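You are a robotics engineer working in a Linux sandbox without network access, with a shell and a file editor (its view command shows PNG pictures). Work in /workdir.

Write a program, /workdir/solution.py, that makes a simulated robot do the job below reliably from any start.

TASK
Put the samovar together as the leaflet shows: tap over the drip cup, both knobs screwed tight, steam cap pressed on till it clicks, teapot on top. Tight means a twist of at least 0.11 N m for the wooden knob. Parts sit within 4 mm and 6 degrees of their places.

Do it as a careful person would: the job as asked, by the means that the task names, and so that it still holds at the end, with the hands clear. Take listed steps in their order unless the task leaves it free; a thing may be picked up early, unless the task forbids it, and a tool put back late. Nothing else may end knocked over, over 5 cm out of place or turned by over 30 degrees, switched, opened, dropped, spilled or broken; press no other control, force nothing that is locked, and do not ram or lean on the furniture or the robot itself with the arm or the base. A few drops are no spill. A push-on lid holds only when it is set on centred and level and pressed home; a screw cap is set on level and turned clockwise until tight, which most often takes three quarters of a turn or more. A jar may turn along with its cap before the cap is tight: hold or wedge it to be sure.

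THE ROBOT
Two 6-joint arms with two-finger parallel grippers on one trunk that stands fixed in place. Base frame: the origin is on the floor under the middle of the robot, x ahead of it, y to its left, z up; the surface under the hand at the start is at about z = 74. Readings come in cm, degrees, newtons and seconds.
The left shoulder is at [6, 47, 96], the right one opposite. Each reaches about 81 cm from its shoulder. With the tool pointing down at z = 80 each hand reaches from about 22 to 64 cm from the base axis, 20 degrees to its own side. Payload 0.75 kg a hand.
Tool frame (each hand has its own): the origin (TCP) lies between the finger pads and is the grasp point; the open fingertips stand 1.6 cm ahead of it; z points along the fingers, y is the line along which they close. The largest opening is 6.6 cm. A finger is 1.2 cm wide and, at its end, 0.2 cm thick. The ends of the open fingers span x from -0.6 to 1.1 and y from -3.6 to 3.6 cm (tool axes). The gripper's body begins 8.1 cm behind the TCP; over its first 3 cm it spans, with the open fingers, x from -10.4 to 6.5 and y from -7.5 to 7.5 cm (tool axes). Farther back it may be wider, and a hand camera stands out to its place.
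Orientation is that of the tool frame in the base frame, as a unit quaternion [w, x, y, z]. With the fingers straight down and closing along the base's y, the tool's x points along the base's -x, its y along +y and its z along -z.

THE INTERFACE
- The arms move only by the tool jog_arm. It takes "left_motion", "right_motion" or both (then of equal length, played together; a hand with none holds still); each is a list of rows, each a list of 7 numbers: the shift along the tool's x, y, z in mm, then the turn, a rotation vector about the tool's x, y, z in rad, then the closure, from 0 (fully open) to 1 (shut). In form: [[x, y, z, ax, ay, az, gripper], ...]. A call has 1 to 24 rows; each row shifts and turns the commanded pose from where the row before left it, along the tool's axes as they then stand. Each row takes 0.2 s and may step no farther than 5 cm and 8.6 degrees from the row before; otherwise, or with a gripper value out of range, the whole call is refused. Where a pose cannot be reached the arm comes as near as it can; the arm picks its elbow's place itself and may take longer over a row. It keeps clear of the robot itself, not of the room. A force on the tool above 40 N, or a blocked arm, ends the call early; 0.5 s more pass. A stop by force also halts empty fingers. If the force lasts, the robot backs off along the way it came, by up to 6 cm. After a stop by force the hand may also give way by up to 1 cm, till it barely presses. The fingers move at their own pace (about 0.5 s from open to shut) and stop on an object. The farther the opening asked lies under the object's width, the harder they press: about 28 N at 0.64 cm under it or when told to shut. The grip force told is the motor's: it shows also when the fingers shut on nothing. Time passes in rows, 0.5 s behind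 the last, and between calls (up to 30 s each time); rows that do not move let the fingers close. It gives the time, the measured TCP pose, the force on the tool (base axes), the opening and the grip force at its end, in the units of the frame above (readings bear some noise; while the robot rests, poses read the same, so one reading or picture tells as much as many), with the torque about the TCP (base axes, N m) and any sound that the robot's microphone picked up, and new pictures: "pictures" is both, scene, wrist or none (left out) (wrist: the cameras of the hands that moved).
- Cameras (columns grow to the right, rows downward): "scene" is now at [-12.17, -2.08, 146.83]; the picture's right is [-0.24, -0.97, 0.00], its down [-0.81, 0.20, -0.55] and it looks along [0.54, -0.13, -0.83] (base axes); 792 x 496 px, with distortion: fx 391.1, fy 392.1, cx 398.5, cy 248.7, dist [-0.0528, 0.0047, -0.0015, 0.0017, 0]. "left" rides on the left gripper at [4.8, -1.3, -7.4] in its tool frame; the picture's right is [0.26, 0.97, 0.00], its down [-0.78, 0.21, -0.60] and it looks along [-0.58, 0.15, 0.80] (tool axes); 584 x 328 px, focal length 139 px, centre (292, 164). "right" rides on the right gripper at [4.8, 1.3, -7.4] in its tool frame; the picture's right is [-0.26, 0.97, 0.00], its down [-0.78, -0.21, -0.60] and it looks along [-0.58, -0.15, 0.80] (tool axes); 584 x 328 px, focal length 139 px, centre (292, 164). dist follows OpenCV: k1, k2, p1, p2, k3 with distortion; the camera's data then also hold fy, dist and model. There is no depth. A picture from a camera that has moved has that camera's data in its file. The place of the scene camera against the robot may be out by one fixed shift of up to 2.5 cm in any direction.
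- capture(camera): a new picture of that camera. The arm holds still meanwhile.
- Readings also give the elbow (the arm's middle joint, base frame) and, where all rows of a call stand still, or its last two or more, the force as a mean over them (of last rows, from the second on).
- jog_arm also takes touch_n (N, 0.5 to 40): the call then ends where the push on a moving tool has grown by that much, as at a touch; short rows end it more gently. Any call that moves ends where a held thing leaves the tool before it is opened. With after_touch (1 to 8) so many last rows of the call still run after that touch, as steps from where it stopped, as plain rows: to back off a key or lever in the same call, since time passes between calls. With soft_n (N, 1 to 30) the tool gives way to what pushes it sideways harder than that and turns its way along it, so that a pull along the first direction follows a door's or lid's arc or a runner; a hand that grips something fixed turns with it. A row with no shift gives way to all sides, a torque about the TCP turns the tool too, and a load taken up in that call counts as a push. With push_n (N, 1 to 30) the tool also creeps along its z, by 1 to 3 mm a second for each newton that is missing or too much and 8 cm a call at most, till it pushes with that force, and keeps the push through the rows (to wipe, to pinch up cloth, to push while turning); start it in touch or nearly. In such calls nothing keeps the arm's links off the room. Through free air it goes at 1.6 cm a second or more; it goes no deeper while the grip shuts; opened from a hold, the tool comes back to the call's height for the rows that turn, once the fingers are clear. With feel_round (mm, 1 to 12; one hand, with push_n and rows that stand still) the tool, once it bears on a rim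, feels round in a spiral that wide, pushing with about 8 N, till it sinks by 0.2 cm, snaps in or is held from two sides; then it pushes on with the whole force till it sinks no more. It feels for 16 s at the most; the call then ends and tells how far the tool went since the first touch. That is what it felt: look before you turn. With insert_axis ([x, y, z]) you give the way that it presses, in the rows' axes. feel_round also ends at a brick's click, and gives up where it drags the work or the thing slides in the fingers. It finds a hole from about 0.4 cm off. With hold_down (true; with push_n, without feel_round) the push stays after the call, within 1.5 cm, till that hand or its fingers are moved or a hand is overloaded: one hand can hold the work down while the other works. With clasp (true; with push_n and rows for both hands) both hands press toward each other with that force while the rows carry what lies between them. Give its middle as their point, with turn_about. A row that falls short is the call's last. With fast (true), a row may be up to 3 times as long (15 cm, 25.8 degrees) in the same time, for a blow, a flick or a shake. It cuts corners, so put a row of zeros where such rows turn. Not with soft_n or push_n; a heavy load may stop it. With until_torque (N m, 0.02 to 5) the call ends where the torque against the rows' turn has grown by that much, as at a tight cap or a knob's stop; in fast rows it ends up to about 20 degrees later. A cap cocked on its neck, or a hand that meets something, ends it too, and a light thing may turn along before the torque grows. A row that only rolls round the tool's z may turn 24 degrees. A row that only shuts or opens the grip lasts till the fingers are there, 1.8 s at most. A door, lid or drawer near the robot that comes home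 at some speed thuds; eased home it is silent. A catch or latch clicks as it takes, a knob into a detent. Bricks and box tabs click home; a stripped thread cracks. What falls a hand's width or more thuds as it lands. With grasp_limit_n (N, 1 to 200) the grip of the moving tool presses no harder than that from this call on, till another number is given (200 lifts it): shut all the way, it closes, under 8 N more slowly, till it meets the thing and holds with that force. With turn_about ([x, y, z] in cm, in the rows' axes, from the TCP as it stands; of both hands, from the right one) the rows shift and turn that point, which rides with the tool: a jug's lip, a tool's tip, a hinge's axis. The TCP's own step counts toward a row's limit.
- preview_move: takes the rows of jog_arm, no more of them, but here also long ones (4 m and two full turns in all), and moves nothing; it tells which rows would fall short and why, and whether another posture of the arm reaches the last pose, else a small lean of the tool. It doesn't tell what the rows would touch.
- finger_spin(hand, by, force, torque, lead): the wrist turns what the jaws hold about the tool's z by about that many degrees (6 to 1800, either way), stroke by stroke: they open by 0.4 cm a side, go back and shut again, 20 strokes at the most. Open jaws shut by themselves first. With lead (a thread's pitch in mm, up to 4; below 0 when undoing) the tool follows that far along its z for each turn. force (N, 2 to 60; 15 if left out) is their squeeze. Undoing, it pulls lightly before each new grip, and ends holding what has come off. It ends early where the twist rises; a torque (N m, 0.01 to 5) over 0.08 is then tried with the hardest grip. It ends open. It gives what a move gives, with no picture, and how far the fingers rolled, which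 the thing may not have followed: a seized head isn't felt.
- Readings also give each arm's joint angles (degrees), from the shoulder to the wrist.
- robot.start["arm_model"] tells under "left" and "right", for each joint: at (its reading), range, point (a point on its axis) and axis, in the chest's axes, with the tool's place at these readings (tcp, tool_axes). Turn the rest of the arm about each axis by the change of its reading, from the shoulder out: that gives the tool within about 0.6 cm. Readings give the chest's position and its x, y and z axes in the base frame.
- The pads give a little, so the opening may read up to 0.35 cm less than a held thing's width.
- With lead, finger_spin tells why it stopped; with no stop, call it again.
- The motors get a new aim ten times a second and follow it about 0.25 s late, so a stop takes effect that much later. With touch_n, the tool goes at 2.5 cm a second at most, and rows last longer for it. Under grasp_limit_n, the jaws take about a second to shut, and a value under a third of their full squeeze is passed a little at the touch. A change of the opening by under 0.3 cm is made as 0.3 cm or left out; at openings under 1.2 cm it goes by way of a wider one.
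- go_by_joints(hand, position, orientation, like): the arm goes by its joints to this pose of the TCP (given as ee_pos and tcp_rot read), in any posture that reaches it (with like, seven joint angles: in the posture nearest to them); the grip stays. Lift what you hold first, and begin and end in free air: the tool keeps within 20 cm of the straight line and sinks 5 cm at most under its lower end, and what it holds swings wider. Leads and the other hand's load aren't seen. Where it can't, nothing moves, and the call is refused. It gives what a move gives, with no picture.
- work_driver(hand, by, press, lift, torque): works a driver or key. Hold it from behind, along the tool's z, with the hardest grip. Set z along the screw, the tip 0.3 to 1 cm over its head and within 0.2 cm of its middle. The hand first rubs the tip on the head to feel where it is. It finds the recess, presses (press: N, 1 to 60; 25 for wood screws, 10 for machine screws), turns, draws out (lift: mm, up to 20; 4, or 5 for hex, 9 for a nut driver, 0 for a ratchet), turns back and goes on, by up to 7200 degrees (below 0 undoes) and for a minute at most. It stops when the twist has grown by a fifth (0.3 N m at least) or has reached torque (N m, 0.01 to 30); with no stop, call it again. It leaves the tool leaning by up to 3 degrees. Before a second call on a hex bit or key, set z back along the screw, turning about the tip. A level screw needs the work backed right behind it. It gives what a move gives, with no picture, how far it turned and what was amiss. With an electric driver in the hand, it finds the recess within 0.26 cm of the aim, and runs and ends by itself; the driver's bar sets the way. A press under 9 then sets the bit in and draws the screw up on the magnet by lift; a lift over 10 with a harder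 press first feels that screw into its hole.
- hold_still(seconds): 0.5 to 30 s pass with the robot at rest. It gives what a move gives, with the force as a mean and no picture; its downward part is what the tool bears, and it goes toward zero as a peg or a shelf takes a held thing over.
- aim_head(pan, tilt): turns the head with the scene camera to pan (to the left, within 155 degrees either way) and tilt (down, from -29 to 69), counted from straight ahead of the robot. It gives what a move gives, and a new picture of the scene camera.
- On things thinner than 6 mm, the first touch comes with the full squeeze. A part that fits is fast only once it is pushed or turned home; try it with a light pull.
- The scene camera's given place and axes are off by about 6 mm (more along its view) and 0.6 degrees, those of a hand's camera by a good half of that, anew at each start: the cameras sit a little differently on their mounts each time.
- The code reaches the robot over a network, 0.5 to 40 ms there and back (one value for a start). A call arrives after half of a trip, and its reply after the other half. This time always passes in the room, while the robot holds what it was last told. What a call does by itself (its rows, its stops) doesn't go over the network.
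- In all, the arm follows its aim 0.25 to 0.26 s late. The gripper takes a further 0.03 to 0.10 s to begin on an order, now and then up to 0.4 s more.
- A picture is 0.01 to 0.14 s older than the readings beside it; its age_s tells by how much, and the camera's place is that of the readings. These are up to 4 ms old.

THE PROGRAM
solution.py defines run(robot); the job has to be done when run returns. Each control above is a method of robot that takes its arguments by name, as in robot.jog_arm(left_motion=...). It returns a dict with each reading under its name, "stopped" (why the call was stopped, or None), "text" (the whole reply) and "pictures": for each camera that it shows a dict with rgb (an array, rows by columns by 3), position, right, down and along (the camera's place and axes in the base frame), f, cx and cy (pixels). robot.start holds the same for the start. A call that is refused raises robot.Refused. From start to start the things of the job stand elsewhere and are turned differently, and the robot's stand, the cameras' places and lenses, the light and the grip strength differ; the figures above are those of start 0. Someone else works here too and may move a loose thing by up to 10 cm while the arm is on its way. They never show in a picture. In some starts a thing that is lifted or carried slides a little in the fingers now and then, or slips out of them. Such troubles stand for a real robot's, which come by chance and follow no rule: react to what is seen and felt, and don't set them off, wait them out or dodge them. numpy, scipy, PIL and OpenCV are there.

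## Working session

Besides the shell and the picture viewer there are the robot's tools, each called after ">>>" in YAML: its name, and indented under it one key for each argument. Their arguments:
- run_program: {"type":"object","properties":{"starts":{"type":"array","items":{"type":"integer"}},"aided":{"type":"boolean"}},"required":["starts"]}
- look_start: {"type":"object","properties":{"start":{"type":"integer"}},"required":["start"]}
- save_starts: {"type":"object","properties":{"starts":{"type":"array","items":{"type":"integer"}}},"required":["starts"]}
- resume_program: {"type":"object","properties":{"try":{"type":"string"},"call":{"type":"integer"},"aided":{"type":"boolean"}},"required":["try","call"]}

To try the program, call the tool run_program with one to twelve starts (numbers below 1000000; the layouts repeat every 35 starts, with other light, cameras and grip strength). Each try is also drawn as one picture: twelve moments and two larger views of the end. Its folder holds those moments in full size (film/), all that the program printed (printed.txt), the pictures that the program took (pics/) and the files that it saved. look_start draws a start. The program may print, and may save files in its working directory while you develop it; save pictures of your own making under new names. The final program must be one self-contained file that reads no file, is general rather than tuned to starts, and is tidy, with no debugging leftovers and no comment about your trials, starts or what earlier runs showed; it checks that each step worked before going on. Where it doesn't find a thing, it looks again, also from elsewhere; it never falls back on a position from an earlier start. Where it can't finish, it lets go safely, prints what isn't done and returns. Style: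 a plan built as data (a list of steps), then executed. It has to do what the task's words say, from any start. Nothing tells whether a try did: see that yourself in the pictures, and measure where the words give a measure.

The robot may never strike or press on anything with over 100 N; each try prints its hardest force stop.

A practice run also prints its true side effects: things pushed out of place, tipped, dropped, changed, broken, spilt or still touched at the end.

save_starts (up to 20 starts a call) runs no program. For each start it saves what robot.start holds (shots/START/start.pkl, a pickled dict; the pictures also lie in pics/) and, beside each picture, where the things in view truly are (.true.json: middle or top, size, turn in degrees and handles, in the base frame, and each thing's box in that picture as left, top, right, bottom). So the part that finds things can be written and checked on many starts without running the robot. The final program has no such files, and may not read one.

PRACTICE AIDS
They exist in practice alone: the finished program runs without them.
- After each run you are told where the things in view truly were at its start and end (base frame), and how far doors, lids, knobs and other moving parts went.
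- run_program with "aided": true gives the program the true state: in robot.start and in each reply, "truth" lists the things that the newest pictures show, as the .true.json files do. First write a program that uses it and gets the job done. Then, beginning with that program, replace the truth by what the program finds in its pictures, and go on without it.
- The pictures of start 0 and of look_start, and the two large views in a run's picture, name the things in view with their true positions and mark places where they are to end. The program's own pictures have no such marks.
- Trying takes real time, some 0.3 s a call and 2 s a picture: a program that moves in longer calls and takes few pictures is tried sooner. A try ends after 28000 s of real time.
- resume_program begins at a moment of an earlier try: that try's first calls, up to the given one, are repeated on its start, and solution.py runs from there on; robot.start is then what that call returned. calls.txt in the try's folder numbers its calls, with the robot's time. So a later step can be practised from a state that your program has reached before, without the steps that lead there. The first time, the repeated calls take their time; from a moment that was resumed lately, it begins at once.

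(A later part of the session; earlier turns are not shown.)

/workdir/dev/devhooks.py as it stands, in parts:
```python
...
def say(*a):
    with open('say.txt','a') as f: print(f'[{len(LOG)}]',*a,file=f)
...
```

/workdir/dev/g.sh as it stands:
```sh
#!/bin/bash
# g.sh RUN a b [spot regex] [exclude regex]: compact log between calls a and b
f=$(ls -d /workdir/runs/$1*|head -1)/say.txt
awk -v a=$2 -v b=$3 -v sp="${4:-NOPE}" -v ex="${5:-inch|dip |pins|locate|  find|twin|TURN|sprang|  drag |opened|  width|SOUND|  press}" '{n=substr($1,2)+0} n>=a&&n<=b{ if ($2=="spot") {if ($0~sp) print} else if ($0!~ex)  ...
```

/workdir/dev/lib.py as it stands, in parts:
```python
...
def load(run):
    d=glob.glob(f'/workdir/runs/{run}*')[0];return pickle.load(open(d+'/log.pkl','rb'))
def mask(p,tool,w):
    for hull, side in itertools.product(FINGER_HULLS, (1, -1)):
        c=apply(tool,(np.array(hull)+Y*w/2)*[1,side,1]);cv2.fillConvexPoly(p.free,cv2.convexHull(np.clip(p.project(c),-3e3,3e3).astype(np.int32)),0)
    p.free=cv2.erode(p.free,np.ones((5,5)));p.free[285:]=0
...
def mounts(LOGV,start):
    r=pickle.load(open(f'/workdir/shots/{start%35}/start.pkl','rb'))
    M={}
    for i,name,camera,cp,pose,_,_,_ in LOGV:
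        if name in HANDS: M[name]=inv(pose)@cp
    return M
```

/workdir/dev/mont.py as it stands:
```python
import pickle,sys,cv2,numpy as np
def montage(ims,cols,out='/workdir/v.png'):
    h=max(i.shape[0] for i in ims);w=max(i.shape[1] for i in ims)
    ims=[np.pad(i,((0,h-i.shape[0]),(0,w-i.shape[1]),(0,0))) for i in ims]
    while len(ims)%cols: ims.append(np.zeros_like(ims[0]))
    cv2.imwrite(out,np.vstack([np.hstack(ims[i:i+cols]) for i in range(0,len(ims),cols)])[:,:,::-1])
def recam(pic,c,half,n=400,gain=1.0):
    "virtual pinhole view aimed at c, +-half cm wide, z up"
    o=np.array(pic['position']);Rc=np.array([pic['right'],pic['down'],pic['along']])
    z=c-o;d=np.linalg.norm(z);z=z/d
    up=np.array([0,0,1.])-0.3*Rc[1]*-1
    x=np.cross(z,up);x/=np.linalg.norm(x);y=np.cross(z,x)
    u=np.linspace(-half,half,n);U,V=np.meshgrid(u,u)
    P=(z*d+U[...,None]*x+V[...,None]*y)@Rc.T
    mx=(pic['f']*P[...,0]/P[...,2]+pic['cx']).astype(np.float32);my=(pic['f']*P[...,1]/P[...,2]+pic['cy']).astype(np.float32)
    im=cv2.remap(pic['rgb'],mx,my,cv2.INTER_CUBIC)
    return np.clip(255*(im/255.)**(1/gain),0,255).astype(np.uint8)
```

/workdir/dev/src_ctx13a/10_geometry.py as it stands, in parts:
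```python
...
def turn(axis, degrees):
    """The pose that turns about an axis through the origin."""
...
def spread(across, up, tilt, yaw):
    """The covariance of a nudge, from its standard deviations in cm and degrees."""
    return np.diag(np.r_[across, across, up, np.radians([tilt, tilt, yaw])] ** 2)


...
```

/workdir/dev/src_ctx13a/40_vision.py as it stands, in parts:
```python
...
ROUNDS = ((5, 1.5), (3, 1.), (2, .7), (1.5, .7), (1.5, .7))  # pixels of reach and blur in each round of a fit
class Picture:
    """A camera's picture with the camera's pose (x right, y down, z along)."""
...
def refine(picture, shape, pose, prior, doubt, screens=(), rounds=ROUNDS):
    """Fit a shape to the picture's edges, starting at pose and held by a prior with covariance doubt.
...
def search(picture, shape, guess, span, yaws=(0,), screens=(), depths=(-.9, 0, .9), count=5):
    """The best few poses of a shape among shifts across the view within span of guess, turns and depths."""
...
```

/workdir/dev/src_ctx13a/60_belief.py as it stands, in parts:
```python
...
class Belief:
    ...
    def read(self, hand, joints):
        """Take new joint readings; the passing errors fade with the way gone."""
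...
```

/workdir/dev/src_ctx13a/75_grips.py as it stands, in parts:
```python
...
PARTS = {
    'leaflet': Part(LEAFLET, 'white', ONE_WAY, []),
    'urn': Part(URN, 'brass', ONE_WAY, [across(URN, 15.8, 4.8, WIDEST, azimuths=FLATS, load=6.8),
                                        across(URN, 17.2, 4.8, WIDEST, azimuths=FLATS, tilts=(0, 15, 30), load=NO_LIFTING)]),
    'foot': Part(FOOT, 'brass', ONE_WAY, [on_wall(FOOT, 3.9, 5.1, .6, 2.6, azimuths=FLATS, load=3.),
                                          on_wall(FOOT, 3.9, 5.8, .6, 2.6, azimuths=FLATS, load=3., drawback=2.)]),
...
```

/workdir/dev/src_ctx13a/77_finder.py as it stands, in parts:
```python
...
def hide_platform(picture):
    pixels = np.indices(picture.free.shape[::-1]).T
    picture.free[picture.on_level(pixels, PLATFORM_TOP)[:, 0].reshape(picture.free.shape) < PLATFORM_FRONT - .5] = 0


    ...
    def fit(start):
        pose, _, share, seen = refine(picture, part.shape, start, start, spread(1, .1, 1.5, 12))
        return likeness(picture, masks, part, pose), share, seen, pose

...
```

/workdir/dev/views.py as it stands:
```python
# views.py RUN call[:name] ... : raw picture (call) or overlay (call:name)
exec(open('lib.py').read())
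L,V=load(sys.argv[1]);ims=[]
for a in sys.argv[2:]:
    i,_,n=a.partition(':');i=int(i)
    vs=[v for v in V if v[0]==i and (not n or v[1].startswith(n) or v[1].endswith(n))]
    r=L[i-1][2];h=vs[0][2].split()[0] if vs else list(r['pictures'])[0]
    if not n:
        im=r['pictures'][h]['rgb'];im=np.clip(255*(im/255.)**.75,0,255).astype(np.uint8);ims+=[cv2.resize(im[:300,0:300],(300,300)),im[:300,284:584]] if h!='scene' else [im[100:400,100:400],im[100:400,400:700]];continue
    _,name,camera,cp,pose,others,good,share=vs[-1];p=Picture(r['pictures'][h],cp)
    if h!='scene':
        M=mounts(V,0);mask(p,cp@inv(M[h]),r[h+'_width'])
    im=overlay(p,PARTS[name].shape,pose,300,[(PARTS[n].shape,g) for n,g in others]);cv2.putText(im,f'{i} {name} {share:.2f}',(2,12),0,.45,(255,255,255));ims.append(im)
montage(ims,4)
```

```bash
cd /workdir/dev; ./g.sh 039_start207 406 590 "tap key" "inch|dip |pins|locate|twin|TURN|sprang|  drag |opened|turn |yaw doubt|safe way"| cut -c1-160 | head -70
```

```text
[406] misfit urn [0. 0.09 0.08 0.15 0.17 0.46] T c [37.9, 0.8, 88.3] tilt 0 yaw 29.0 be [0.24 -0.12 0.04]
[406] STEP tap key t 730.0
[406] LEG tap key right cost 1.7 True [45. -40. 74.] -> [42. -7. 84.] yaw -151 lean 0 tilt 0
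[409] spot tap key ok d20 sh0.71 n78/78 sur0.5 [-0. -0. 0.02] [0.2 -0.2 -1.1] tf [-0.06 -0.04 -0.07] yaw -179 tilt 0
[411] spot tap key ok d17 sh0.65 n81/81 sur0.3 [0. -0. 0.03] [0.2 -0.2 -0.7] tf [-0.06 -0.04 -0.07] yaw -179 tilt 0
[414] pick tap key right miss [-0.03 0.01 -0.1 0. -0. 0.] [10.72 25.37 109. -0.88 45.69 56.83] T c [44.9, -39.8, 77.1] tilt 0 yaw -48.0 be [0.05 0.03 0.05]
[416] width 0.49
[419] spot tap key BAD d14 sh0.39 n47/47 sur0.4 [0.12 -0.03 0.03] [0.2 -1.1 0.1] tf [-0.13 -0.09 -0.01] yaw -180 tilt 0
[419] spot tap key BAD d14 sh0.43 n45/47 sur0.2 [0.16 -0.1 0.01] [-1. -1.6 0.] tf [-0.16 -0.02 0.01] yaw -180 tilt 0
[419] in hand [0.01 0.03 0.07 -0.41 -0.09 -0.] T c [44.9, -39.9, 80.1] tilt 0 yaw -48.0 be [0.01 0.12 -0.02]
[420] STOPPED jog_arm stopped in row 12 (right hand): the held thing left the tool; the commanded pose is now the measured one
[420] TROUBLE the right arm was stopped: stopped in row 12 (right hand): the held thing left the tool; the commanded pose is now the measured one
[423] STEP tap key t 756.3
[426] find tap key
[426] spot tap key ok d93 sh0.76 n102/102 sur0.5 [0.03 -0.11 -0.] [0.4 -0.3 -0.] tf [-0.13 0.06 -0.05] yaw 176 tilt 0
[426] LEG tap key right cost 1.7 True [36. -30. 74.] -> [42. -7. 84.] yaw -151 lean 0 tilt 0
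[429] spot tap key ok d19 sh0.81 n76/75 sur0.5 [-0.01 0.03 0.02] [0.4 -0.1 -3.5] tf [-0.1 0.04 -0.07] yaw 180 tilt 0
[431] spot tap key ok d16 sh0.63 n81/81 sur0.5 [-0.02 0.05 0.03] [0.3 -0.1 -2.3] tf [-0.08 -0.01 -0.09] yaw -180 tilt 0
[433] pick tap key right miss [-0. -0.11 -0.12 0. -0. -0.] [29.98 19.19 120.09 -0.41 40.76 48.92] T c [36.3, -29.7, 77.1] tilt 0 yaw -23.0 be [0.09 -0.03 0.05]
[435] width 0.49
[438] spot tap key BAD d14 sh0.37 n44/48 sur0.3 [0.06 0.03 0.01] [0.2 -1.3 -0.] tf [-0.19 -0.05 0.] yaw -179 tilt 0
[438] spot tap key BAD d13 sh0.42 n52/47 sur1.3 [-0.36 -0.05 0.11] [-1.4 2.4 -0.5] tf [0.23 0.02 -0.1] yaw -179 tilt 0
[438] in hand [0.03 0. 0.11 -0.02 -0.06 -0.] T c [36.4, -29.7, 80.2] tilt 0 yaw -21.0 be [0.13 0.03 -0.02]
[440] spot tap key ok d14 sh0.57 n41/47 sur0.8 [-0.08 0.11 -0.06] [1.9 -0.4 -0.1] tf [0.02 -0.04 -0.04] yaw -179 tilt 0
[442] spot tap key BAD d14 sh0.43 n45/43 sur0.3 [0.07 0.01 -0.05] [0. -0.9 -0.2] tf [-0.08 0.01 -0.05] yaw -180 tilt 2
[442] spot tap key BAD d13 sh0.45 n45/42 sur0.2 [0.09 0.04 0.23] [0. 0.1 0.1] tf [-0.1 -0.02 -0.33] yaw 180 tilt 2
[445] settled [0.07 0.02 2.87 0.39 -0.1 -0.09] T c [42.7, -6.4, 89.5] tilt 1 yaw 31.0 be [-0.03 -0.08 0.05]
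[452] poke [0. 0.] [0.22 -0.28 1.83 -0.36 0.3 -0.49] T c [42.9, -6.7, 88.4] tilt 2 yaw 31.0 be [-0.08 -0.09 0.12]
[452] sunk 0.52
[459] spot tap key ok d14 sh0.49 n32/34 sur0.3 [0.06 0.06 0.01] [0.5 -0.7 0.] tf [-0.08 0.09 -0.13] yaw 180 tilt 2
[471] settled [0.14 0.1 1.5 0.7 -0.35 -0.12] T c [42.7, -6.4, 88.1] tilt 2 yaw 31.0 be [0.04 -0.01 0.09]
[477] poke [0. 0.] [0.39 0.11 1.01 0.91 -0.48 -0.02] T c [43.0, -6.4, 87.6] tilt 1 yaw 31.0 be [-0. 0. 0.1]
[477] sunk 0.02
[488] settled [0.12 0.13 1.46 0.53 -0.88 0.2] T c [42.7, -6.3, 88.1] tilt 2 yaw 31.0 be [0.03 -0.08 0.05]
[495] poke [0. 0.] [0.39 0.1 1.07 0.73 -0.72 0.32] T c [42.9, -6.4, 87.7] tilt 1 yaw 31.0 be [0.09 -0.01 0.05]
[495] sunk -0.03
[508] settled [0.26 -0.03 1.13 -0.01 -0.22 -0.26] T c [42.8, -6.5, 87.7] tilt 2 yaw 31.0 be [0.06 -0.04 0.12]
[512] poke [0.27 0.] [0.29 -0. 0.42 -0.26 -0.03 -0.26] T c [42.9, -6.4, 87.0] tilt 2 yaw 31.0 be [-0. -0.11 0.1]
[512] sunk 0.62
[513] down [0.34 0.06 0.08 -0.26 0. -0.24]
[517] spot tap key BAD d19 sh0.15 n66/61 sur0.8 [-0.19 -0.08 -0.01] [-0.1 -0.5 -0.4] tf [8.51 5.11 -8.24] yaw -42 tilt 99
[517] spot tap key BAD d19 sh0.39 n61/61 sur1.5 [-0.15 -1.07 -0.13] [5.4 -4. 1.9] tf [8.47 6.1 -8.12] yaw -45 tilt 99
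[517] placed tap key [0.09 0.02 0. -0.07 0.06 -0.4] T c [48.0, -0.8, 74.8] tilt 99 yaw 168.0 be [-8.32 -5.03 8.25]
[517] misfit tap key [0.09 -0.03 0. 0.13 0.05 178.67] T c [48.0, -0.8, 74.8] tilt 99 yaw 168.0 be [-8.32 -5.03 8.25]
[517] STEP ring lid t 864.8
[517] LEG ring lid right cost 1.5 True [57. -32. 74.] -> [36. 4. 92.] yaw 31 lean 0 tilt 20
[520] spot tap key BAD d26 sh0.17 n63/65 sur0.5 [-0.08 0.08 -0.03] [0.1 -0.4 0.1] tf [9.91 5.73 -8.21] yaw -35 tilt 99
[527] pick ring lid right miss [0.04 0.03 -0.01 0. -0. 0.] [19.98 40.01 89.99 -16.36 32.79 35.15] T c [57.1, -32.0, 75.7] tilt 0 yaw -21.0 be [0.01 -0.02 -0.04]
[529] width 5.81
[532] in hand [-0.02 0. 0.01 0.12 -0.15 -0.04] T c [57.2, -32.0, 78.9] tilt 0 yaw -21.0 be [0.1 -0.03 -0.]
[541] settled [0.01 0.01 5.36 0.11 -0.34 -0.26] T c [36.1, 4.0, 98.8] tilt 0 yaw 23.0 be [0.22 -0.02 0.05]
[546] poke [0. 0.] [0.01 0.03 4.46 -0.74 0.11 -0.22] T c [36.1, 4.1, 97.9] tilt 1 yaw 23.0 be [0.22 -0.09 0.05]
[546] sunk 0.54
[559] spot tap key BAD d22 sh0.00 n23/23 sur0.0 [0. 0. 0.] [0. 0. 0.] tf [9.83 5.82 -8.24] yaw -35 tilt 99
[565] down [0.2 0.17 0.04 -0.4 0.08 -0.93]
[569] spot tap key BAD d27 sh0.09 n57/58 sur0.5 [0.11 0.1 -0.02] [-0.3 0.2 0.1] tf [9.73 5.73 -8.22] yaw -35 tilt 99
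[569] placed ring lid [0.18 0.11 -0.05 -0.01 -0.14 -0.58] T c [36.3, 4.1, 93.5] tilt 0 yaw 23.0 be [0.18 -0.03 -0.05]
[569] misfit ring lid [0.21 0.03 -0.05 -0.06 -0.12 -0.58] T c [36.3, 4.1, 93.5] tilt 0 yaw 23.0 be [0.18 -0.03 -0.05]
[569] misfit urn [0.01 0.07 0.03 0.38 0.13 -5.18] T c [37.6, 0.6, 88.3] tilt 0 yaw 23.0 be [0.17 -0.13 -0.]
[569] SLIDE urn left cost 1.0 True [36.29 3.97 79.39] yaw 23 -> [36.29 3.97 79.39] yaw 29 tilt 0
[574] spot tap key BAD d28 sh0.14 n67/67 sur1.5 [0.29 0.14 -0.] [-0.3 0.4 0.5] tf [9.55 5.69 -8.23] yaw -35 tilt 99
[576] spot tap key BAD d26 sh0.12 n67/67 sur0.3 [-0.07 -0.09 0.03] [0.1 -0.1 -0.2] tf [10.49 6.17 -8.26] yaw -32 tilt 99
[579] pick urn left miss [-0.11 0.05 -0.09 0. 0. 0.] [-54.5 36.88 50.79 0.32 92.91 -85.48] T c [37.6, 0.6, 88.3] tilt 0 yaw 23.0 be [0.17 -0.15 -0.]
[581] width 4.83
[589] spot tap key BAD d27 sh0.18 n67/67 sur0.6 [-0.18 -0.04 -0.07] [-0.3 -0. -0.7] tf [9.24 5.57 -8.12] yaw -38 tilt 99
[589] dragged [0.03 -0.03 -0. 0.15 0.23 1.28] T c [38.1, 0.8, 88.3] tilt 0 yaw 29.0 be [0.07 -0.2 -0.01]
[589] misfit urn [0.03 0.03 0.01 0.6 0.24 1.28] T c [38.1, 0.8, 88.3] tilt 0 yaw 29.0 be [0.07 -0.2 -0.01]
[589] misfit tap key [0.05 -0.02 0. 0.08 0.04 178.58] T c [48.0, -0.8, 74.8] tilt 99 yaw 168.0 be [-8.54 -5.26 8.19]
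[589] misfit ring lid [0.22 0.05 -0.03 0. -0.34 2.41] T c [36.3, 4.1, 93.5] tilt 0 yaw 29.0 be [0.25 -0.06 -0.05]
[589] misfit urn [0.02 0.02 0.01 0.52 0.24 1.25] T c [38.1, 0.8, 88.3] tilt 0 yaw 29.0 be [0.07 -0.21 -0.02]
```

```bash
cd /workdir/dev; ./g.sh 039_start207 440 471 "urn|foot" "inch|pins|locate|twin|TURN|sprang|  drag |opened|yaw doubt|safe way"| cut -c1-160 | sed 's/\([0-9]\.[0-9][0-9]\)[0-9]*/\1/g' | head -50; python3 views.py 039_start207 442 442:urn 442:key 459:urn 459:key 459
```

```text
[440] turn urn True -0.3
[440] spot urn ok d25 sh0.46 n131/130 sur0.5 [-0.04 0.04 0.02] [0.4 0.3 -0.3] tf [-0.21 0.09 0.] yaw 0 tilt 0
[440] spot foot ok d30 sh0.83 n49/49 sur0.2 [0.07 0. -0.05] [0.1 -0.1 -0.1] tf [-0.25 0.07 0.08] yaw 0 tilt 0
[440] turn ring lid True 0.1
[442] turn urn True 2.4
[442] spot urn ok d23 sh0.51 n78/96 sur0.4 [-0.02 -0.03 -0.01] [0.1 -0. 2.1] tf [-0.22 0.16 0.03] yaw -2 tilt 0
[442] spot foot ok d28 sh0.83 n51/51 sur0.1 [0.01 0.01 -0.03] [0.1 -0. -0.1] tf [-0.2 0.07 0.07] yaw 0 tilt 0
[442] turn ring lid True 0.9
[445] settled [0.07 0.02 2.87 0.39 -0.1 -0.09] T c [42.7, -6.4, 89.5] tilt 1 yaw 31.0 be [-0.03 -0.08 0.05]
[446] dip 0.2 0.02 F 0.41
[447] dip 0.4 0.33 F 0.95
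[448] dip 0.6 0.33 F 2.64
[449] dip 0.8 0.56 F 2.62
[450] dip 1.0 0.79 F 4.43
[451] dip 1.2 0.79 F 2.78
[452] dip 1.4 1.04 F 2.69
[452] poke [0. 0.] [0.22 -0.28 1.83 -0.36 0.3 -0.49] T c [42.9, -6.7, 88.4] tilt 2 yaw 31.0 be [-0.08 -0.09 0.12]
[452] sunk 0.52
[459] turn urn False 0.0
[459] spot urn BAD d22 sh0.30 n67/72 sur1.1 [0.02 0.14 0.21] [0.2 -0.1 -0.] tf [-0.1 -0.38 -0.19] yaw -3 tilt 2
[459] spot foot ok d27 sh0.75 n49/50 sur0.2 [0.06 0.05 -0.01] [0.1 -0.1 -0.2] tf [-0.25 0.03 0.04] yaw 1 tilt 0
[459] turn ring lid True -0.4
[471] settled [0.14 0.1 1.5 0.7 -0.35 -0.12] T c [42.7, -6.4, 88.1] tilt 2 yaw 31.0 be [0.04 -0.01 0.09]
```

View /workdir/v.png

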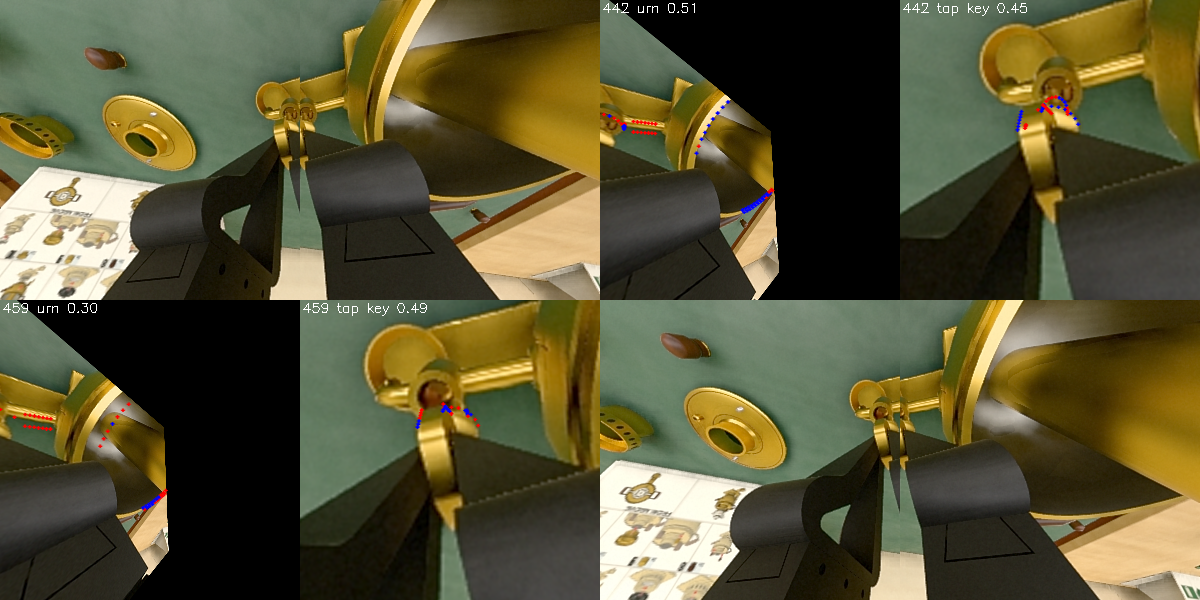

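```bash
cd /workdir/dev; sed -n 60,182p src/40_vision.py; cat > tu.py <<'E'
import glob,re,sys,collections,numpy as np
for d in sorted(glob.glob('/workdir/runs/'+sys.argv[1]+'_start*')):
    try: L=open(d+'/say.txt').read().split('\n')
    except: continue
    for a,b in zip(L,L[1:]):
        m=re.search(r'turn (%s) True (\S+)'%sys.argv[2],a)
        n=re.search(r'spot.* ok +d(\d+) sh(\S+) n(\S+) .*?\] \[(.*?)\] true-fit.*yaw (\S+) tilt (\d+)',b)
        if m and n and abs(float(n[5]))>=2 and abs(float(n[5]))<90 and abs(float(m[2]))>1.5: print(d[-12:],a.split()[0],'turn',m[2],'d',n[1],'sh',n[2],n[3],'step',n[4].split()[2],'err',-float(n[5]),'tilt',n[6])
E
python3 tu.py "03[4589]" urn | head -50; cat ../runs/03[4589]*/say.txt | grep -c "turn urn True"
```

```text
        out = np.where(tints[:, None] == EITHER, abs(inner - outer), inner - outer)
        thin = tints >= LINE
        if thin.any():
            inner, middle, outer = ((self.colours(pixels[thin] + k * reach[thin], blur) * weights[thin]).sum(-1)
                                    for k in (-1.7, 0, 1.7))
            out[thin] = (inner + outer - 2 * middle - .5 * abs(inner - outer)) * blur * 1.5
        return out


def placed_marks(picture, shape, pose, screens=()):
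    """A shape's marks that should show: base points, pixels, outward normals in the picture and tints."""
    eye = apply(inv(pose), picture.pose[None, :3, 3])[0]
    marks = shape.marks(eye)
    marks = marks[((eye - marks[:, :3]) * marks[:, 9:12]).sum(1) >= 0]
    marks = marks[~hidden(marks[:, :3], eye, shape.opaque)]
    points = apply(pose, marks[:, :3])
    pixels = picture.project(points)
    keep = picture.sees(pixels)
    for other, other_pose in screens:
        back = inv(other_pose)
        keep &= ~hidden(apply(back, points), apply(back, picture.pose[None, :3, 3])[0], other.screen)
    marks, points, pixels = marks[keep], points[keep], pixels[keep]
    tangents, outward = (picture.project(points + .02 * marks[:, k:k + 3] @ pose[:3, :3].T) - pixels for k in (3, 6))
    normals = unit(tangents[:, ::-1] * [1, -1])
    normals *= np.where((normals * outward).sum(1) < 0, -1, 1)[:, None]
    return points, pixels, normals, marks[:, 12].astype(int)


def edge_offsets(picture, pixels, normals, tints, reach, blur):
    """How far along its normal each mark's edge lies, in pixels, and how plain it is (0 to 1)."""
    trials = np.arange(-reach - .5, reach + .6, .5)
    strength = picture.response(pixels[:, None] + normals[:, None] * trials[:, None], normals, tints, blur)
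    peak = (strength[:, 1:-1] >= strength[:, :-2]) & (strength[:, 1:-1] > strength[:, 2:])
    merit = np.where(peak, strength[:, 1:-1], 0) * np.exp(-(trials[1:-1] / reach) ** 2)
    best = merit.argmax(1) + 1
    before, top, after = (strength[np.arange(len(best)), best + k] for k in (-1, 0, 1))
    offsets = trials[best] + .25 * np.clip((before - after) / np.minimum(before - 2 * top + after, -1e-6), -2, 2)
    return offsets, np.clip((top - 3) / 9, 0, 1) * (merit.max(1) > 0)


def pixel_slopes(picture, points, normals, origin):
    """How each mark moves along its normal for a nudge of the part about origin."""
    pixels = picture.project(points)
    slopes = np.stack([((picture.project(points + .01 * axis) - pixels) * normals).sum(1) / .01
                       for axis in np.eye(3)], 1)
    return np.hstack([slopes, np.cross(points - origin, slopes)])


def refine(picture, shape, pose, prior, doubt, screens=(), rounds=ROUNDS):
    """Fit a shape to the picture's edges, starting at pose and held by a prior with covariance doubt.

    Returns the pose, the picture's information about it, the share of marks found and their number.
    """
    stiffness = inv(doubt)
    for reach, blur in rounds:
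        points, pixels, normals, tints = placed_marks(picture, shape, pose, screens)
        if len(points) < 8:
            return pose, np.zeros((6, 6)), 0., 0
        offsets, plain = edge_offsets(picture, pixels, normals, tints, reach, blur)
        slopes = pixel_slopes(picture, points, normals, pose[:3, 3])
        pull, step, misses = between(pose, prior), np.zeros(6), offsets * .4
        for _ in range(5):
            weights = plain / (1 + (misses / (.3 * reach)) ** 2) ** 2 / (.5 + .1 * reach ** 2)
            information = slopes.T * weights @ slopes
            step = np.linalg.solve(information + stiffness, slopes.T * weights @ offsets + stiffness @ pull)
            misses = offsets - slopes @ step
        pose = nudge(pose, step)
    found = plain * np.exp(-(misses / .8) ** 2)
    return pose, information, found.mean(), len(points)


def best_turn(picture, shape, pose, swing, screens=()):
    """The pose, turned about its own axis by up to swing degrees, whose marks show best, and whether plainly so."""
    def votes_for(turned):
        _, pixels, normals, tints = placed_marks(picture, shape, turned, screens)
        return (np.tanh(picture.response(pixels[:, None], normals, tints, .7) / 15) - .25).sum() if len(pixels) else 0

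    yaws = np.arange(-swing, swing, 1.2)
    votes = np.array([votes_for(turned) for turned in pose @ turn(Z, yaws)])
    best = yaws[votes.argmax()]
    return pose @ turn(Z, best), votes.max() > max(7, votes[abs(wrap(yaws - best)) > 4].max() + 5)


def best_fitted_turn(picture, shape, pose, screens):
    """The best of the fits that start from turns about the shape's own axis, and whether it is plainly the best."""
    fits = [refine(picture, shape, start, start, spread(.15, .15, .5, 2), screens, ROUNDS[1:4])
            for start in pose @ turn(Z, range(-16, 17, 4))]
    poses, merits = np.array([fit[0] for fit in fits]), np.array([seen * (share - .3) for _, _, share, seen in fits])
    best = poses[merits.argmax()]
    return best, merits.max() > merits[abs(turn_from(best, poses)) > 3].max(initial=0) + 4


def search(picture, shape, guess, span, yaws=(0,), screens=(), depths=(-.9, 0, .9), count=5):
    """The best few poses of a shape among shifts across the view within span of guess, turns and depths."""
    sight = guess[:3, 3] + shape.height * guess[:3, 2] - picture.pose[:3, 3]
    pitch = 1.6 * norm(sight) / picture.focal[0]
    steps = np.arange(-np.ceil(span / pitch), np.ceil(span / pitch) + 1) * pitch
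    across = unit(np.cross(picture.pose[:3, 1], sight))
    shifts = (steps[:, None, None] * across + steps[:, None] * np.cross(unit(sight), across)).reshape(-1, 3)
    found = []
    for yaw, depth in itertools.product(yaws, depths):
        pose = nudge(guess, np.r_[depth * unit(sight), 0, 0, np.radians(yaw)])
        points, _, normals, tints = placed_marks(picture, shape, pose, screens)
        if len(points) < 8:
            continue
        pick = slice(None, None, len(points) // 120 + 1)
        pixels = picture.project(points[pick, None] + shifts)
        merit = np.tanh(picture.response(pixels, normals[pick], tints[pick], 1.5) / 20) * picture.sees(pixels)
        merit = merit.mean(0).reshape(len(steps), -1).astype(np.float32)
        peaks = np.flatnonzero(merit == cv2.dilate(merit, np.ones((5, 5))))
        found += [(merit.flat[k], shift(shifts[k]) @ pose) for k in peaks[np.argsort(-merit.flat[peaks])[:3]]]
    return [pose for _, pose in sorted(found, key=lambda item: -item[0])[:count]]


def likely_poses(picture, shape, prior, doubt, screens):
    """Where to start fits of a shape: at its prior, and where a search leads if that is in much doubt."""
    pixel = norm(prior[:3, 3] + prior[:3, 2] * shape.height - picture.pose[:3, 3]) / picture.focal[0]
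    span, swing = 2.8 * np.sqrt(np.linalg.eigvalsh(doubt[:3, :3])[-1]), 2.3 * np.sqrt(doubt[5, 5])
    pitch = min(5 * pixel / max(shape.radius, 1), .25)
    if span < 3 * pixel and swing < pitch:
        return [prior]
    yaws = np.degrees(np.arange(-int(swing / pitch), int(swing / pitch) + 1) * pitch)
    return [prior] + search(picture, shape, prior, span, yaws, screens, (-.9, 0, .9) if span > 1.5 else (0,), 4)
034_start164 [728] turn 4.5 d 33 sh 0.68 48/32 step 4.5 err 3.0 tilt 0
034_start165 [653] turn 3.3 d 81 sh 0.60 157/148 step 3.3 err 3.0 tilt 0
034_start166 [575] turn -2.0 d 83 sh 0.65 149/151 step -2. err -3.0 tilt 0
034_start168 [924] turn -5.0 d 42 sh 0.68 53/21 step -5.3 err -6.0 tilt 0
034_start170 [6] turn -4.2 d 43 sh 0.66 312/324 step -4.1 err -5.0 tilt 0
035_start172 [71] turn -15.9 d 38 sh 0.49 24/24 step -14.3 err -14.0 tilt 0
035_start175 [7] turn -1.9 d 46 sh 0.71 227/217 step -1.9 err -2.0 tilt 0
035_start181 [771] turn -5.3 d 34 sh 0.66 48/23 step -5.2 err -5.0 tilt 0
035_start187 [7] turn -5.1 d 46 sh 0.63 291/305 step -5.1 err -3.0 tilt 0
038_start171 [345] turn -11.5 d 27 sh 0.61 262/287 step -10.3 err -11.0 tilt 0
038_start176 [236] turn 2.1 d 51 sh 0.48 140/143 step 2.1 err 3.0 tilt 0
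038_start176 [812] turn -2.6 d 85 sh 0.63 78/72 step -2.3 err -2.0 tilt 0
038_start182 [7] turn -3.6 d 40 sh 0.76 316/312 step -3.5 err -4.0 tilt 0
038_start185 [752] turn 4.1 d 32 sh 0.61 37/18 step 4.1 err 4.0 tilt 0
038_start185 [771] turn 2.1 d 33 sh 0.63 33/34 step -0.1 err 3.0 tilt 0
038_start194 [321] turn -3.0 d 23 sh 0.58 70/97 step -2.9 err -4.0 tilt 0
038_start195 [329] turn 11.6 d 26 sh 0.68 206/212 step 7. err 7.0 tilt 0
038_start195 [552] turn -3.4 d 41 sh 0.74 63/63 step -1.9 err -2.0 tilt 0
038_start197 [656] turn -2.8 d 29 sh 0.54 140/126 step -2.7 err -2.0 tilt 0
039_start199 [747] turn 2.4 d 33 sh 0.75 28/29 step 2.2 err 2.0 tilt 0
039_start205 [7] turn -5.2 d 42 sh 0.70 308/304 step -5.2 err -5.0 tilt 0
039_start205 [722] turn -2.8 d 34 sh 0.77 52/39 step -2.7 err -2.0 tilt 0
039_start205 [724] turn -2.6 d 39 sh 0.81 40/28 step -2.5 err -4.0 tilt 0
039_start207 [442] turn 2.4 d 23 sh 0.51 78/96 step 2.1 err 2.0 tilt 0
039_start207 [574] turn -2.9 d 31 sh 0.38 152/110 step -3.1 err -3.0 tilt 0
039_start207 [823] turn 2.5 d 28 sh 0.74 78/89 step 2. err 2.0 tilt 0
039_start210 [7] turn -2.7 d 46 sh 0.72 239/239 step -2.8 err -2.0 tilt 0
1464
```

```bash
cd /workdir/dev; cat > tu2.py <<'E'
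exec(open('lib.py').read())
import re
name=sys.argv[2];rows=[]
for d in sorted(glob.glob('/workdir/runs/'+sys.argv[1]+'_start*')):
    try: S=open(d+'/say.txt').read().split('\n');L,V=pickle.load(open(d+'/log.pkl','rb'))
    except: continue
    M=mounts(V,0)
    for a,b in zip(S,S[1:]):
        m=re.search(r'turn (%s) True (\S+)'%name,a)
        n=re.search(r'spot.* ok +d(\d+) sh(\S+) n(\S+) .*?\] \[(.*?)\] true-fit.*yaw (\S+) tilt (\d+)',b)
        if m and n and abs(float(n[5]))<90 and abs(float(m[2]))>2 and int(n[6])<20:
            i=int(a.split()[0][1:-1])
            _,_,camera,cp,pose,others,good,share=[v for v in V if v[0]==i and v[1]==name and v[6]][0]
            h=camera.split()[0];r=L[i-1][2]
            if h not in r['pictures']: continue
            p=Picture(r['pictures'][h],cp)
            if h!='scene': mask(p,cp@inv(M[h]),r[h+'_width'])
            hide_platform(p)
            sc=[(PARTS[k].shape,g) for k,g in others];sh=PARTS[name].shape
            back=pose@turn(Z,-float(n[4].split()[2]))
            f=[refine(p,sh,q,q,spread(.15,.15,.5,.05),sc,ROUNDS[1:])[2:] for q in (pose,back)]
            rows.append((abs(float(n[5]))>max(1.4,.5*abs(float(m[2]))),f[0][1]*(f[0][0]-.3)-f[1][1]*(f[1][0]-.3),(f[0][0]-f[1][0])*min(f[0][1],f[1][1]),f[0][0],f[1][0],f[0][1],float(m[2]),d[-12:],i,h))
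for bad in (True,False):
    print('WRONG' if bad else 'RIGHT')
    for r in sorted([r for r in rows if r[0]==bad],key=lambda r:r[2]):
        if bad or r[2]<22: print('  m%.0f m2 %.0f sh %.2f/%.2f n%d turn %.1f %s %d %s'%r[1:])
    print(sum(r[0]==bad for r in rows))
E
python3 tu2.py "03[4589]" urn
```

```text
WRONG
  m2 m2 -5 sh 0.77/0.89 n52 turn -2.8 039_start205 722 right
  m5 m2 -4 sh 0.66/0.82 n48 turn -5.3 035_start181 771 right
  m1 m2 -2 sh 0.54/0.56 n140 turn -2.8 038_start197 656 right
  m12 m2 -2 sh 0.73/0.83 n55 turn -5.0 034_start168 924 right
  m1 m2 -1 sh 0.65/0.66 n79 turn -2.6 038_start176 812 scene
  m5 m2 -1 sh 0.68/0.69 n48 turn 4.5 034_start164 728 right
  m6 m2 -0 sh 0.81/0.82 n40 turn -2.6 039_start205 724 right
  m0 m2 0 sh 0.69/0.68 n34 turn 2.1 038_start185 771 right
  m7 m2 1 sh 0.61/0.57 n37 turn 4.1 038_start185 752 right
  m3 m2 1 sh 0.39/0.38 n155 turn -2.9 039_start207 574 left
  m-1 m2 1 sh 0.75/0.74 n78 turn 2.5 039_start207 823 right
  m2 m2 2 sh 0.74/0.71 n63 turn -3.4 038_start195 552 left
  m2 m2 2 sh 0.50/0.49 n140 turn 2.1 038_start176 236 right
  m3 m2 3 sh 0.74/0.62 n27 turn 2.4 039_start199 747 right
  m1 m2 6 sh 0.58/0.48 n67 turn -3.0 038_start194 321 left
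  m5 m2 7 sh 0.68/0.64 n206 turn 11.6 038_start195 329 left
  m5 m2 7 sh 0.49/0.39 n75 turn 2.4 039_start207 442 right
  m10 m2 7 sh 0.60/0.55 n157 turn 3.3 034_start165 653 scene
  m1 m2 7 sh 0.60/0.57 n263 turn -11.5 038_start171 345 left
  m9 m2 9 sh 0.72/0.69 n239 turn -2.7 039_start210 7 left
  m12 m2 12 sh 0.49/0.00 n24 turn -15.9 035_start172 71 right
  m33 m2 36 sh 0.66/0.55 n312 turn -4.2 034_start170 6 left
  m35 m2 37 sh 0.62/0.50 n291 turn -5.1 035_start187 7 left
  m44 m2 47 sh 0.70/0.54 n308 turn -5.2 039_start205 7 left
  m59 m2 59 sh 0.76/0.57 n316 turn -3.6 038_start182 7 left
25
RIGHT
  m5 m2 0 sh 0.45/0.45 n110 turn 6.8 034_start163 480 right
  m0 m2 0 sh 0.68/0.68 n26 turn 2.9 035_start178 23 left
  m0 m2 0 sh 0.56/0.55 n124 turn -2.4 038_start197 678 right
  m0 m2 0 sh 0.72/0.71 n22 turn 3.3 035_start178 29 left
  m0 m2 0 sh 0.93/0.92 n38 turn 2.2 035_start178 961 right
  m1 m2 1 sh 0.58/0.57 n86 turn -3.6 035_start178 113 left
  m1 m2 1 sh 0.53/0.50 n39 turn -2.1 039_start201 738 right
  m6 m2 2 sh 0.57/0.56 n181 turn -5.5 038_start195 343 left
  m2 m2 2 sh 0.48/0.45 n85 turn -2.2 039_start209 634 left
  m15 m2 3 sh 0.60/0.58 n249 turn -8.0 039_start207 520 right
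  m3 m2 3 sh 0.70/0.67 n125 turn -2.2 039_start204 556 scene
  m4 m2 4 sh 0.58/0.53 n75 turn -3.3 039_start202 631 left
  m4 m2 4 sh 0.66/0.53 n28 turn 2.6 039_start199 725 right
  m4 m2 4 sh 0.44/0.41 n125 turn 3.1 039_start207 589 left
  m4 m2 5 sh 0.59/0.55 n145 turn 2.2 035_start180 608 scene
  m5 m2 6 sh 0.62/0.57 n117 turn -2.2 034_start165 759 right
  m6 m2 6 sh 0.64/0.49 n39 turn 3.3 035_start181 484 left
  m7 m2 6 sh 0.58/0.50 n79 turn -2.5 035_start180 736 left
  m11 m2 6 sh 0.50/0.42 n101 turn 2.9 038_start194 335 left
  m14 m2 7 sh 0.67/0.61 n125 turn -2.9 039_start206 709 left
  m8 m2 7 sh 0.90/0.66 n30 turn -2.6 039_start201 439 right
  m7 m2 7 sh 0.52/0.45 n100 turn -3.0 038_start183 831 left
  m8 m2 7 sh 0.68/0.60 n101 turn 2.2 034_start161 446 left
  m8 m2 7 sh 0.64/0.57 n98 turn 2.6 035_start187 568 right
  m7 m2 7 sh 0.62/0.52 n77 turn 3.8 034_start160 514 right
  m16 m2 8 sh 0.68/0.59 n110 turn -2.4 038_start171 814 left
  m15 m2 9 sh 0.55/0.44 n103 turn -3.1 039_start199 640 left
  m8 m2 9 sh 0.62/0.54 n97 turn -2.6 035_start178 688 right
  m9 m2 9 sh 0.60/0.44 n56 turn 2.3 039_start206 389 left
  m10 m2 10 sh 0.92/0.73 n51 turn -3.3 039_start200 481 right
  m10 m2 10 sh 0.79/0.46 n29 turn 5.4 039_start209 7 left
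  m9 m2 10 sh 0.59/0.51 n112 turn 3.6 034_start162 465 right
  m12 m2 10 sh 0.69/0.56 n78 turn -4.7 035_start181 657 left
  m4 m2 10 sh 0.73/0.69 n293 turn -4.4 035_start172 343 scene
  m11 m2 11 sh 0.94/0.72 n49 turn 3.3 034_start166 552 right
  m11 m2 11 sh 0.55/0.45 n108 turn -4.7 035_start172 806 left
  m12 m2 11 sh 0.65/0.55 n111 turn -3.2 039_start209 460 right
  m13 m2 13 sh 0.57/0.47 n123 turn -3.9 034_start165 723 right
  m13 m2 13 sh 0.66/0.52 n93 turn -4.3 035_start174 506 right
  m13 m2 14 sh 0.82/0.64 n76 turn -3.8 038_start182 505 right
  m14 m2 15 sh 0.65/0.60 n313 turn -2.6 034_start169 4 scene
  m28 m2 16 sh 0.59/0.38 n119 turn 5.4 035_start181 803 scene
  m18 m2 16 sh 0.68/0.49 n93 turn 2.3 039_start205 773 scene
  m15 m2 18 sh 0.80/0.60 n91 turn 2.4 034_start166 612 left
  m20 m2 21 sh 0.79/0.45 n62 turn 2.4 039_start204 682 right
  m34 m2 22 sh 0.65/0.39 n119 turn 5.0 034_start168 927 scene
50
```

```bash
cd /workdir/dev; python3 tu2.py "03[4589]" teapot | awk '/WRONG|RIGHT/{print;next} {printf "%s ", $3}'; echo; python3 tu.py "03[4589]" "ring lid" | grep -v "\[[0-9]\]" | head -20;  ./g.sh 039_start207 1039 1115 "teapot " "inch|dip |pins|locate|twin|TURN|sprang|opened|turn |yaw doubt|safe way"| cut -c1-160 | head -60
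```

```text
WRONG
1 1 1 2 4 4 5 5 6 8 11 13 18 21 22 22 25 25 33 39 48  RIGHT
-3 -2 -0 -0 0 0 1 1 2 3 4 4 5 6 12 14 14 18  
038_start195 [496] turn 2.1 d 54 sh 0.48 248/246 step 1.8 err 2.0 tilt 0
039_start207 [608] turn -2.0 d 16 sh 0.78 119/115 step -0.4 err 2.0 tilt 0
039_start207 [1205] turn -1.6 d 29 sh 0.56 103/60 step -1.4 err -2.0 tilt 0
039_start207 [1253] turn -1.6 d 29 sh 0.54 103/60 step -1.4 err -2.0 tilt 0
039_start207 [1350] turn -1.6 d 29 sh 0.56 101/60 step -1.4 err -2.0 tilt 0
039_start207 [1397] turn -1.6 d 29 sh 0.52 102/60 step -1.4 err -2.0 tilt 0
039_start207 [1492] turn -2.8 d 29 sh 0.53 101/58 step -2.1 err -2.0 tilt 0
039_start207 [1539] turn -1.6 d 29 sh 0.51 104/60 step -1.5 err -2.0 tilt 0
039_start210 [86] turn -3.0 d 42 sh 0.64 63/62 step -1.5 err -2.0 tilt 0
[1039] placed crown [-0.09 0.08 -0.07 -0.27 0.2 0.9] T c [36.3, 3.9, 97.4] tilt 0 yaw -49.0 be [0.19 -0.08 -0.04]
[1039] misfit crown [-0.04 0.12 -0.07 -0.17 0.29 -14.02] T c [36.3, 3.9, 97.4] tilt 0 yaw -49.0 be [0.19 -0.08 -0.04]
[1039] STEP teapot t 1562.5
[1039] LEG teapot right cost 1.1 True [44. -54. 74.] -> [36. 4. 98.] yaw 29 lean 0 tilt 30
[1045] spot teapot ok d19 sh0.89 n136/134 sur0.3 [0.11 -0.05 0.05] [-0.2 -0.2 0.1] tf [-0.05 0.06 -0.1] yaw 1 tilt 0
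[1047] spot teapot ok d17 sh0.82 n149/150 sur0.1 [0.03 0.02 0.] [0. -0.1 0.1] tf [0.03 0.01 -0.05] yaw 1 tilt 0
[1049] pick teapot right miss [-0.09 -0.04 0.06 -0. -0.01 -0.] [4.71 23.04 112.28 -37.78 54.56 118.33] T c [43.7, -54.4, 77.9] tilt 0 yaw -106.0 be [-0.06 -0.02
[1051] width 5.47
[1054] spot teapot ok d15 sh0.77 n140/139 sur0.2 [-0.03 -0.03 0.03] [0.1 0.4 -0.5] tf [0.18 0.06 0.01] yaw 0 tilt 1
[1054] in hand [0.01 -0.06 0.09 0.61 0.09 0.14] T c [43.7, -54.5, 80.8] tilt 1 yaw -107.0 be [-0.18 -0.05 -0.02]
[1057] spot teapot ok d15 sh0.71 n140/139 sur0.0 [0. -0. 0.] [-0. -0. 0.1] tf [-0.14 0.21 -0.04] yaw -0 tilt 1
[1059] spot teapot ok d15 sh0.71 n140/139 sur0.0 [-0.01 -0. 0.01] [-0. -0. 0.2] tf [-0.16 0.24 -0.01] yaw -0 tilt 1
[1070] settled [0.02 -0.09 1.88 0.26 -0.46 0.35] T c [36.4, 3.9, 103.9] tilt 0 yaw 30.0 be [0.21 -0.14 0.28]
[1076] poke [0. 0.] [0.05 -0.11 0.57 -0.94 0.23 0.07] T c [36.5, 4.0, 102.6] tilt 2 yaw 30.0 be [0.15 -0.26 0.28]
[1076] sunk 0.73
[1077] spot teapot ok d15 sh0.73 n139/140 sur4.6 [-0.1 -0.05 -0.24] [-0.4 0.7 0.5] tf [-0.05 0.31 -0.04] yaw 0 tilt 2
[1089] settled [-0.12 -0.16 0.47 -0.19 -0.16 0.14] T c [36.3, 3.9, 102.6] tilt 0 yaw 30.0 be [0.17 -0.21 0.17]
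[1089] down [-0.12 -0.16 0.47 -0.19 -0.16 0.14]
[1093] spot teapot ok d18 sh0.85 n149/153 sur1.3 [-0.1 -0.04 -0.41] [0.4 0.4 0.1] tf [-0.17 0.16 -0.06] yaw -0 tilt 0
[1093] placed teapot [-0.27 -0.23 0.17 0.19 0.23 0.23] T c [36.2, 3.8, 102.3] tilt 0 yaw 29.0 be [0.13 -0.19 0.17]
[1096] spot teapot ok d69 sh0.80 n188/186 sur1.5 [-0.09 0.11 -0.02] [-0.3 -0.4 0.1] tf [-0.04 0.07 -0.15] yaw -0 tilt 0
[1096] spot teapot lid ok d97 sh0.64 n60/60 sur0.0 [0. 0.01 -0.] [-0. 0. 0.] tf [-0.03 -0.02 -0.12] yaw -101 tilt 0
[1096] misfit teapot [-0.32 -0.02 0.08 0.02 0.08 0.51] T c [36.2, 3.8, 102.3] tilt 0 yaw 29.0 be [0.11 -0.1 0.09]
[1096] LEG teapot left cost 0.5 True [36. 4. 98.] -> [36. 4. 98.] yaw 29 lean 0 tilt 20
[1099] spot teapot ok d20 sh0.79 n195/195 sur0.4 [0.06 0.13 0.03] [0.3 -0.1 -0.2] tf [-0.17 -0.03 -0.11] yaw -0 tilt 0
[1101] spot teapot ok d17 sh0.73 n176/176 sur0.3 [0.02 0.08 0.03] [0.2 -0. -0.1] tf [-0.2 -0.01 -0.09] yaw -0 tilt 0
[1105] pick teapot left miss [0.09 0.02 -0.03 -0. -0. 0.] [-56.21 21.19 60.84 3.89 79.52 -6.11] T c [36.2, 3.8, 102.3] tilt 0 yaw 29.0 be [0.18 -0.06 0.05]
[1107] width 5.47
[1109] STOPPED jog_arm stopped in row 5 (left hand): the held thing left the tool; the commanded pose is now the measured one
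[1109] TROUBLE the left arm was stopped: stopped in row 5 (left hand): the held thing left the tool; the commanded pose is now the measured one
[1111] STEP teapot t 1664.8
[1114] spot teapot lid ok d97 sh0.64 n60/60 sur0.0 [0.01 0.01 -0.] [-0. 0.1 0.] tf [-0.04 -0.01 -0.12] yaw -101 tilt 0
[1114] find teapot
```

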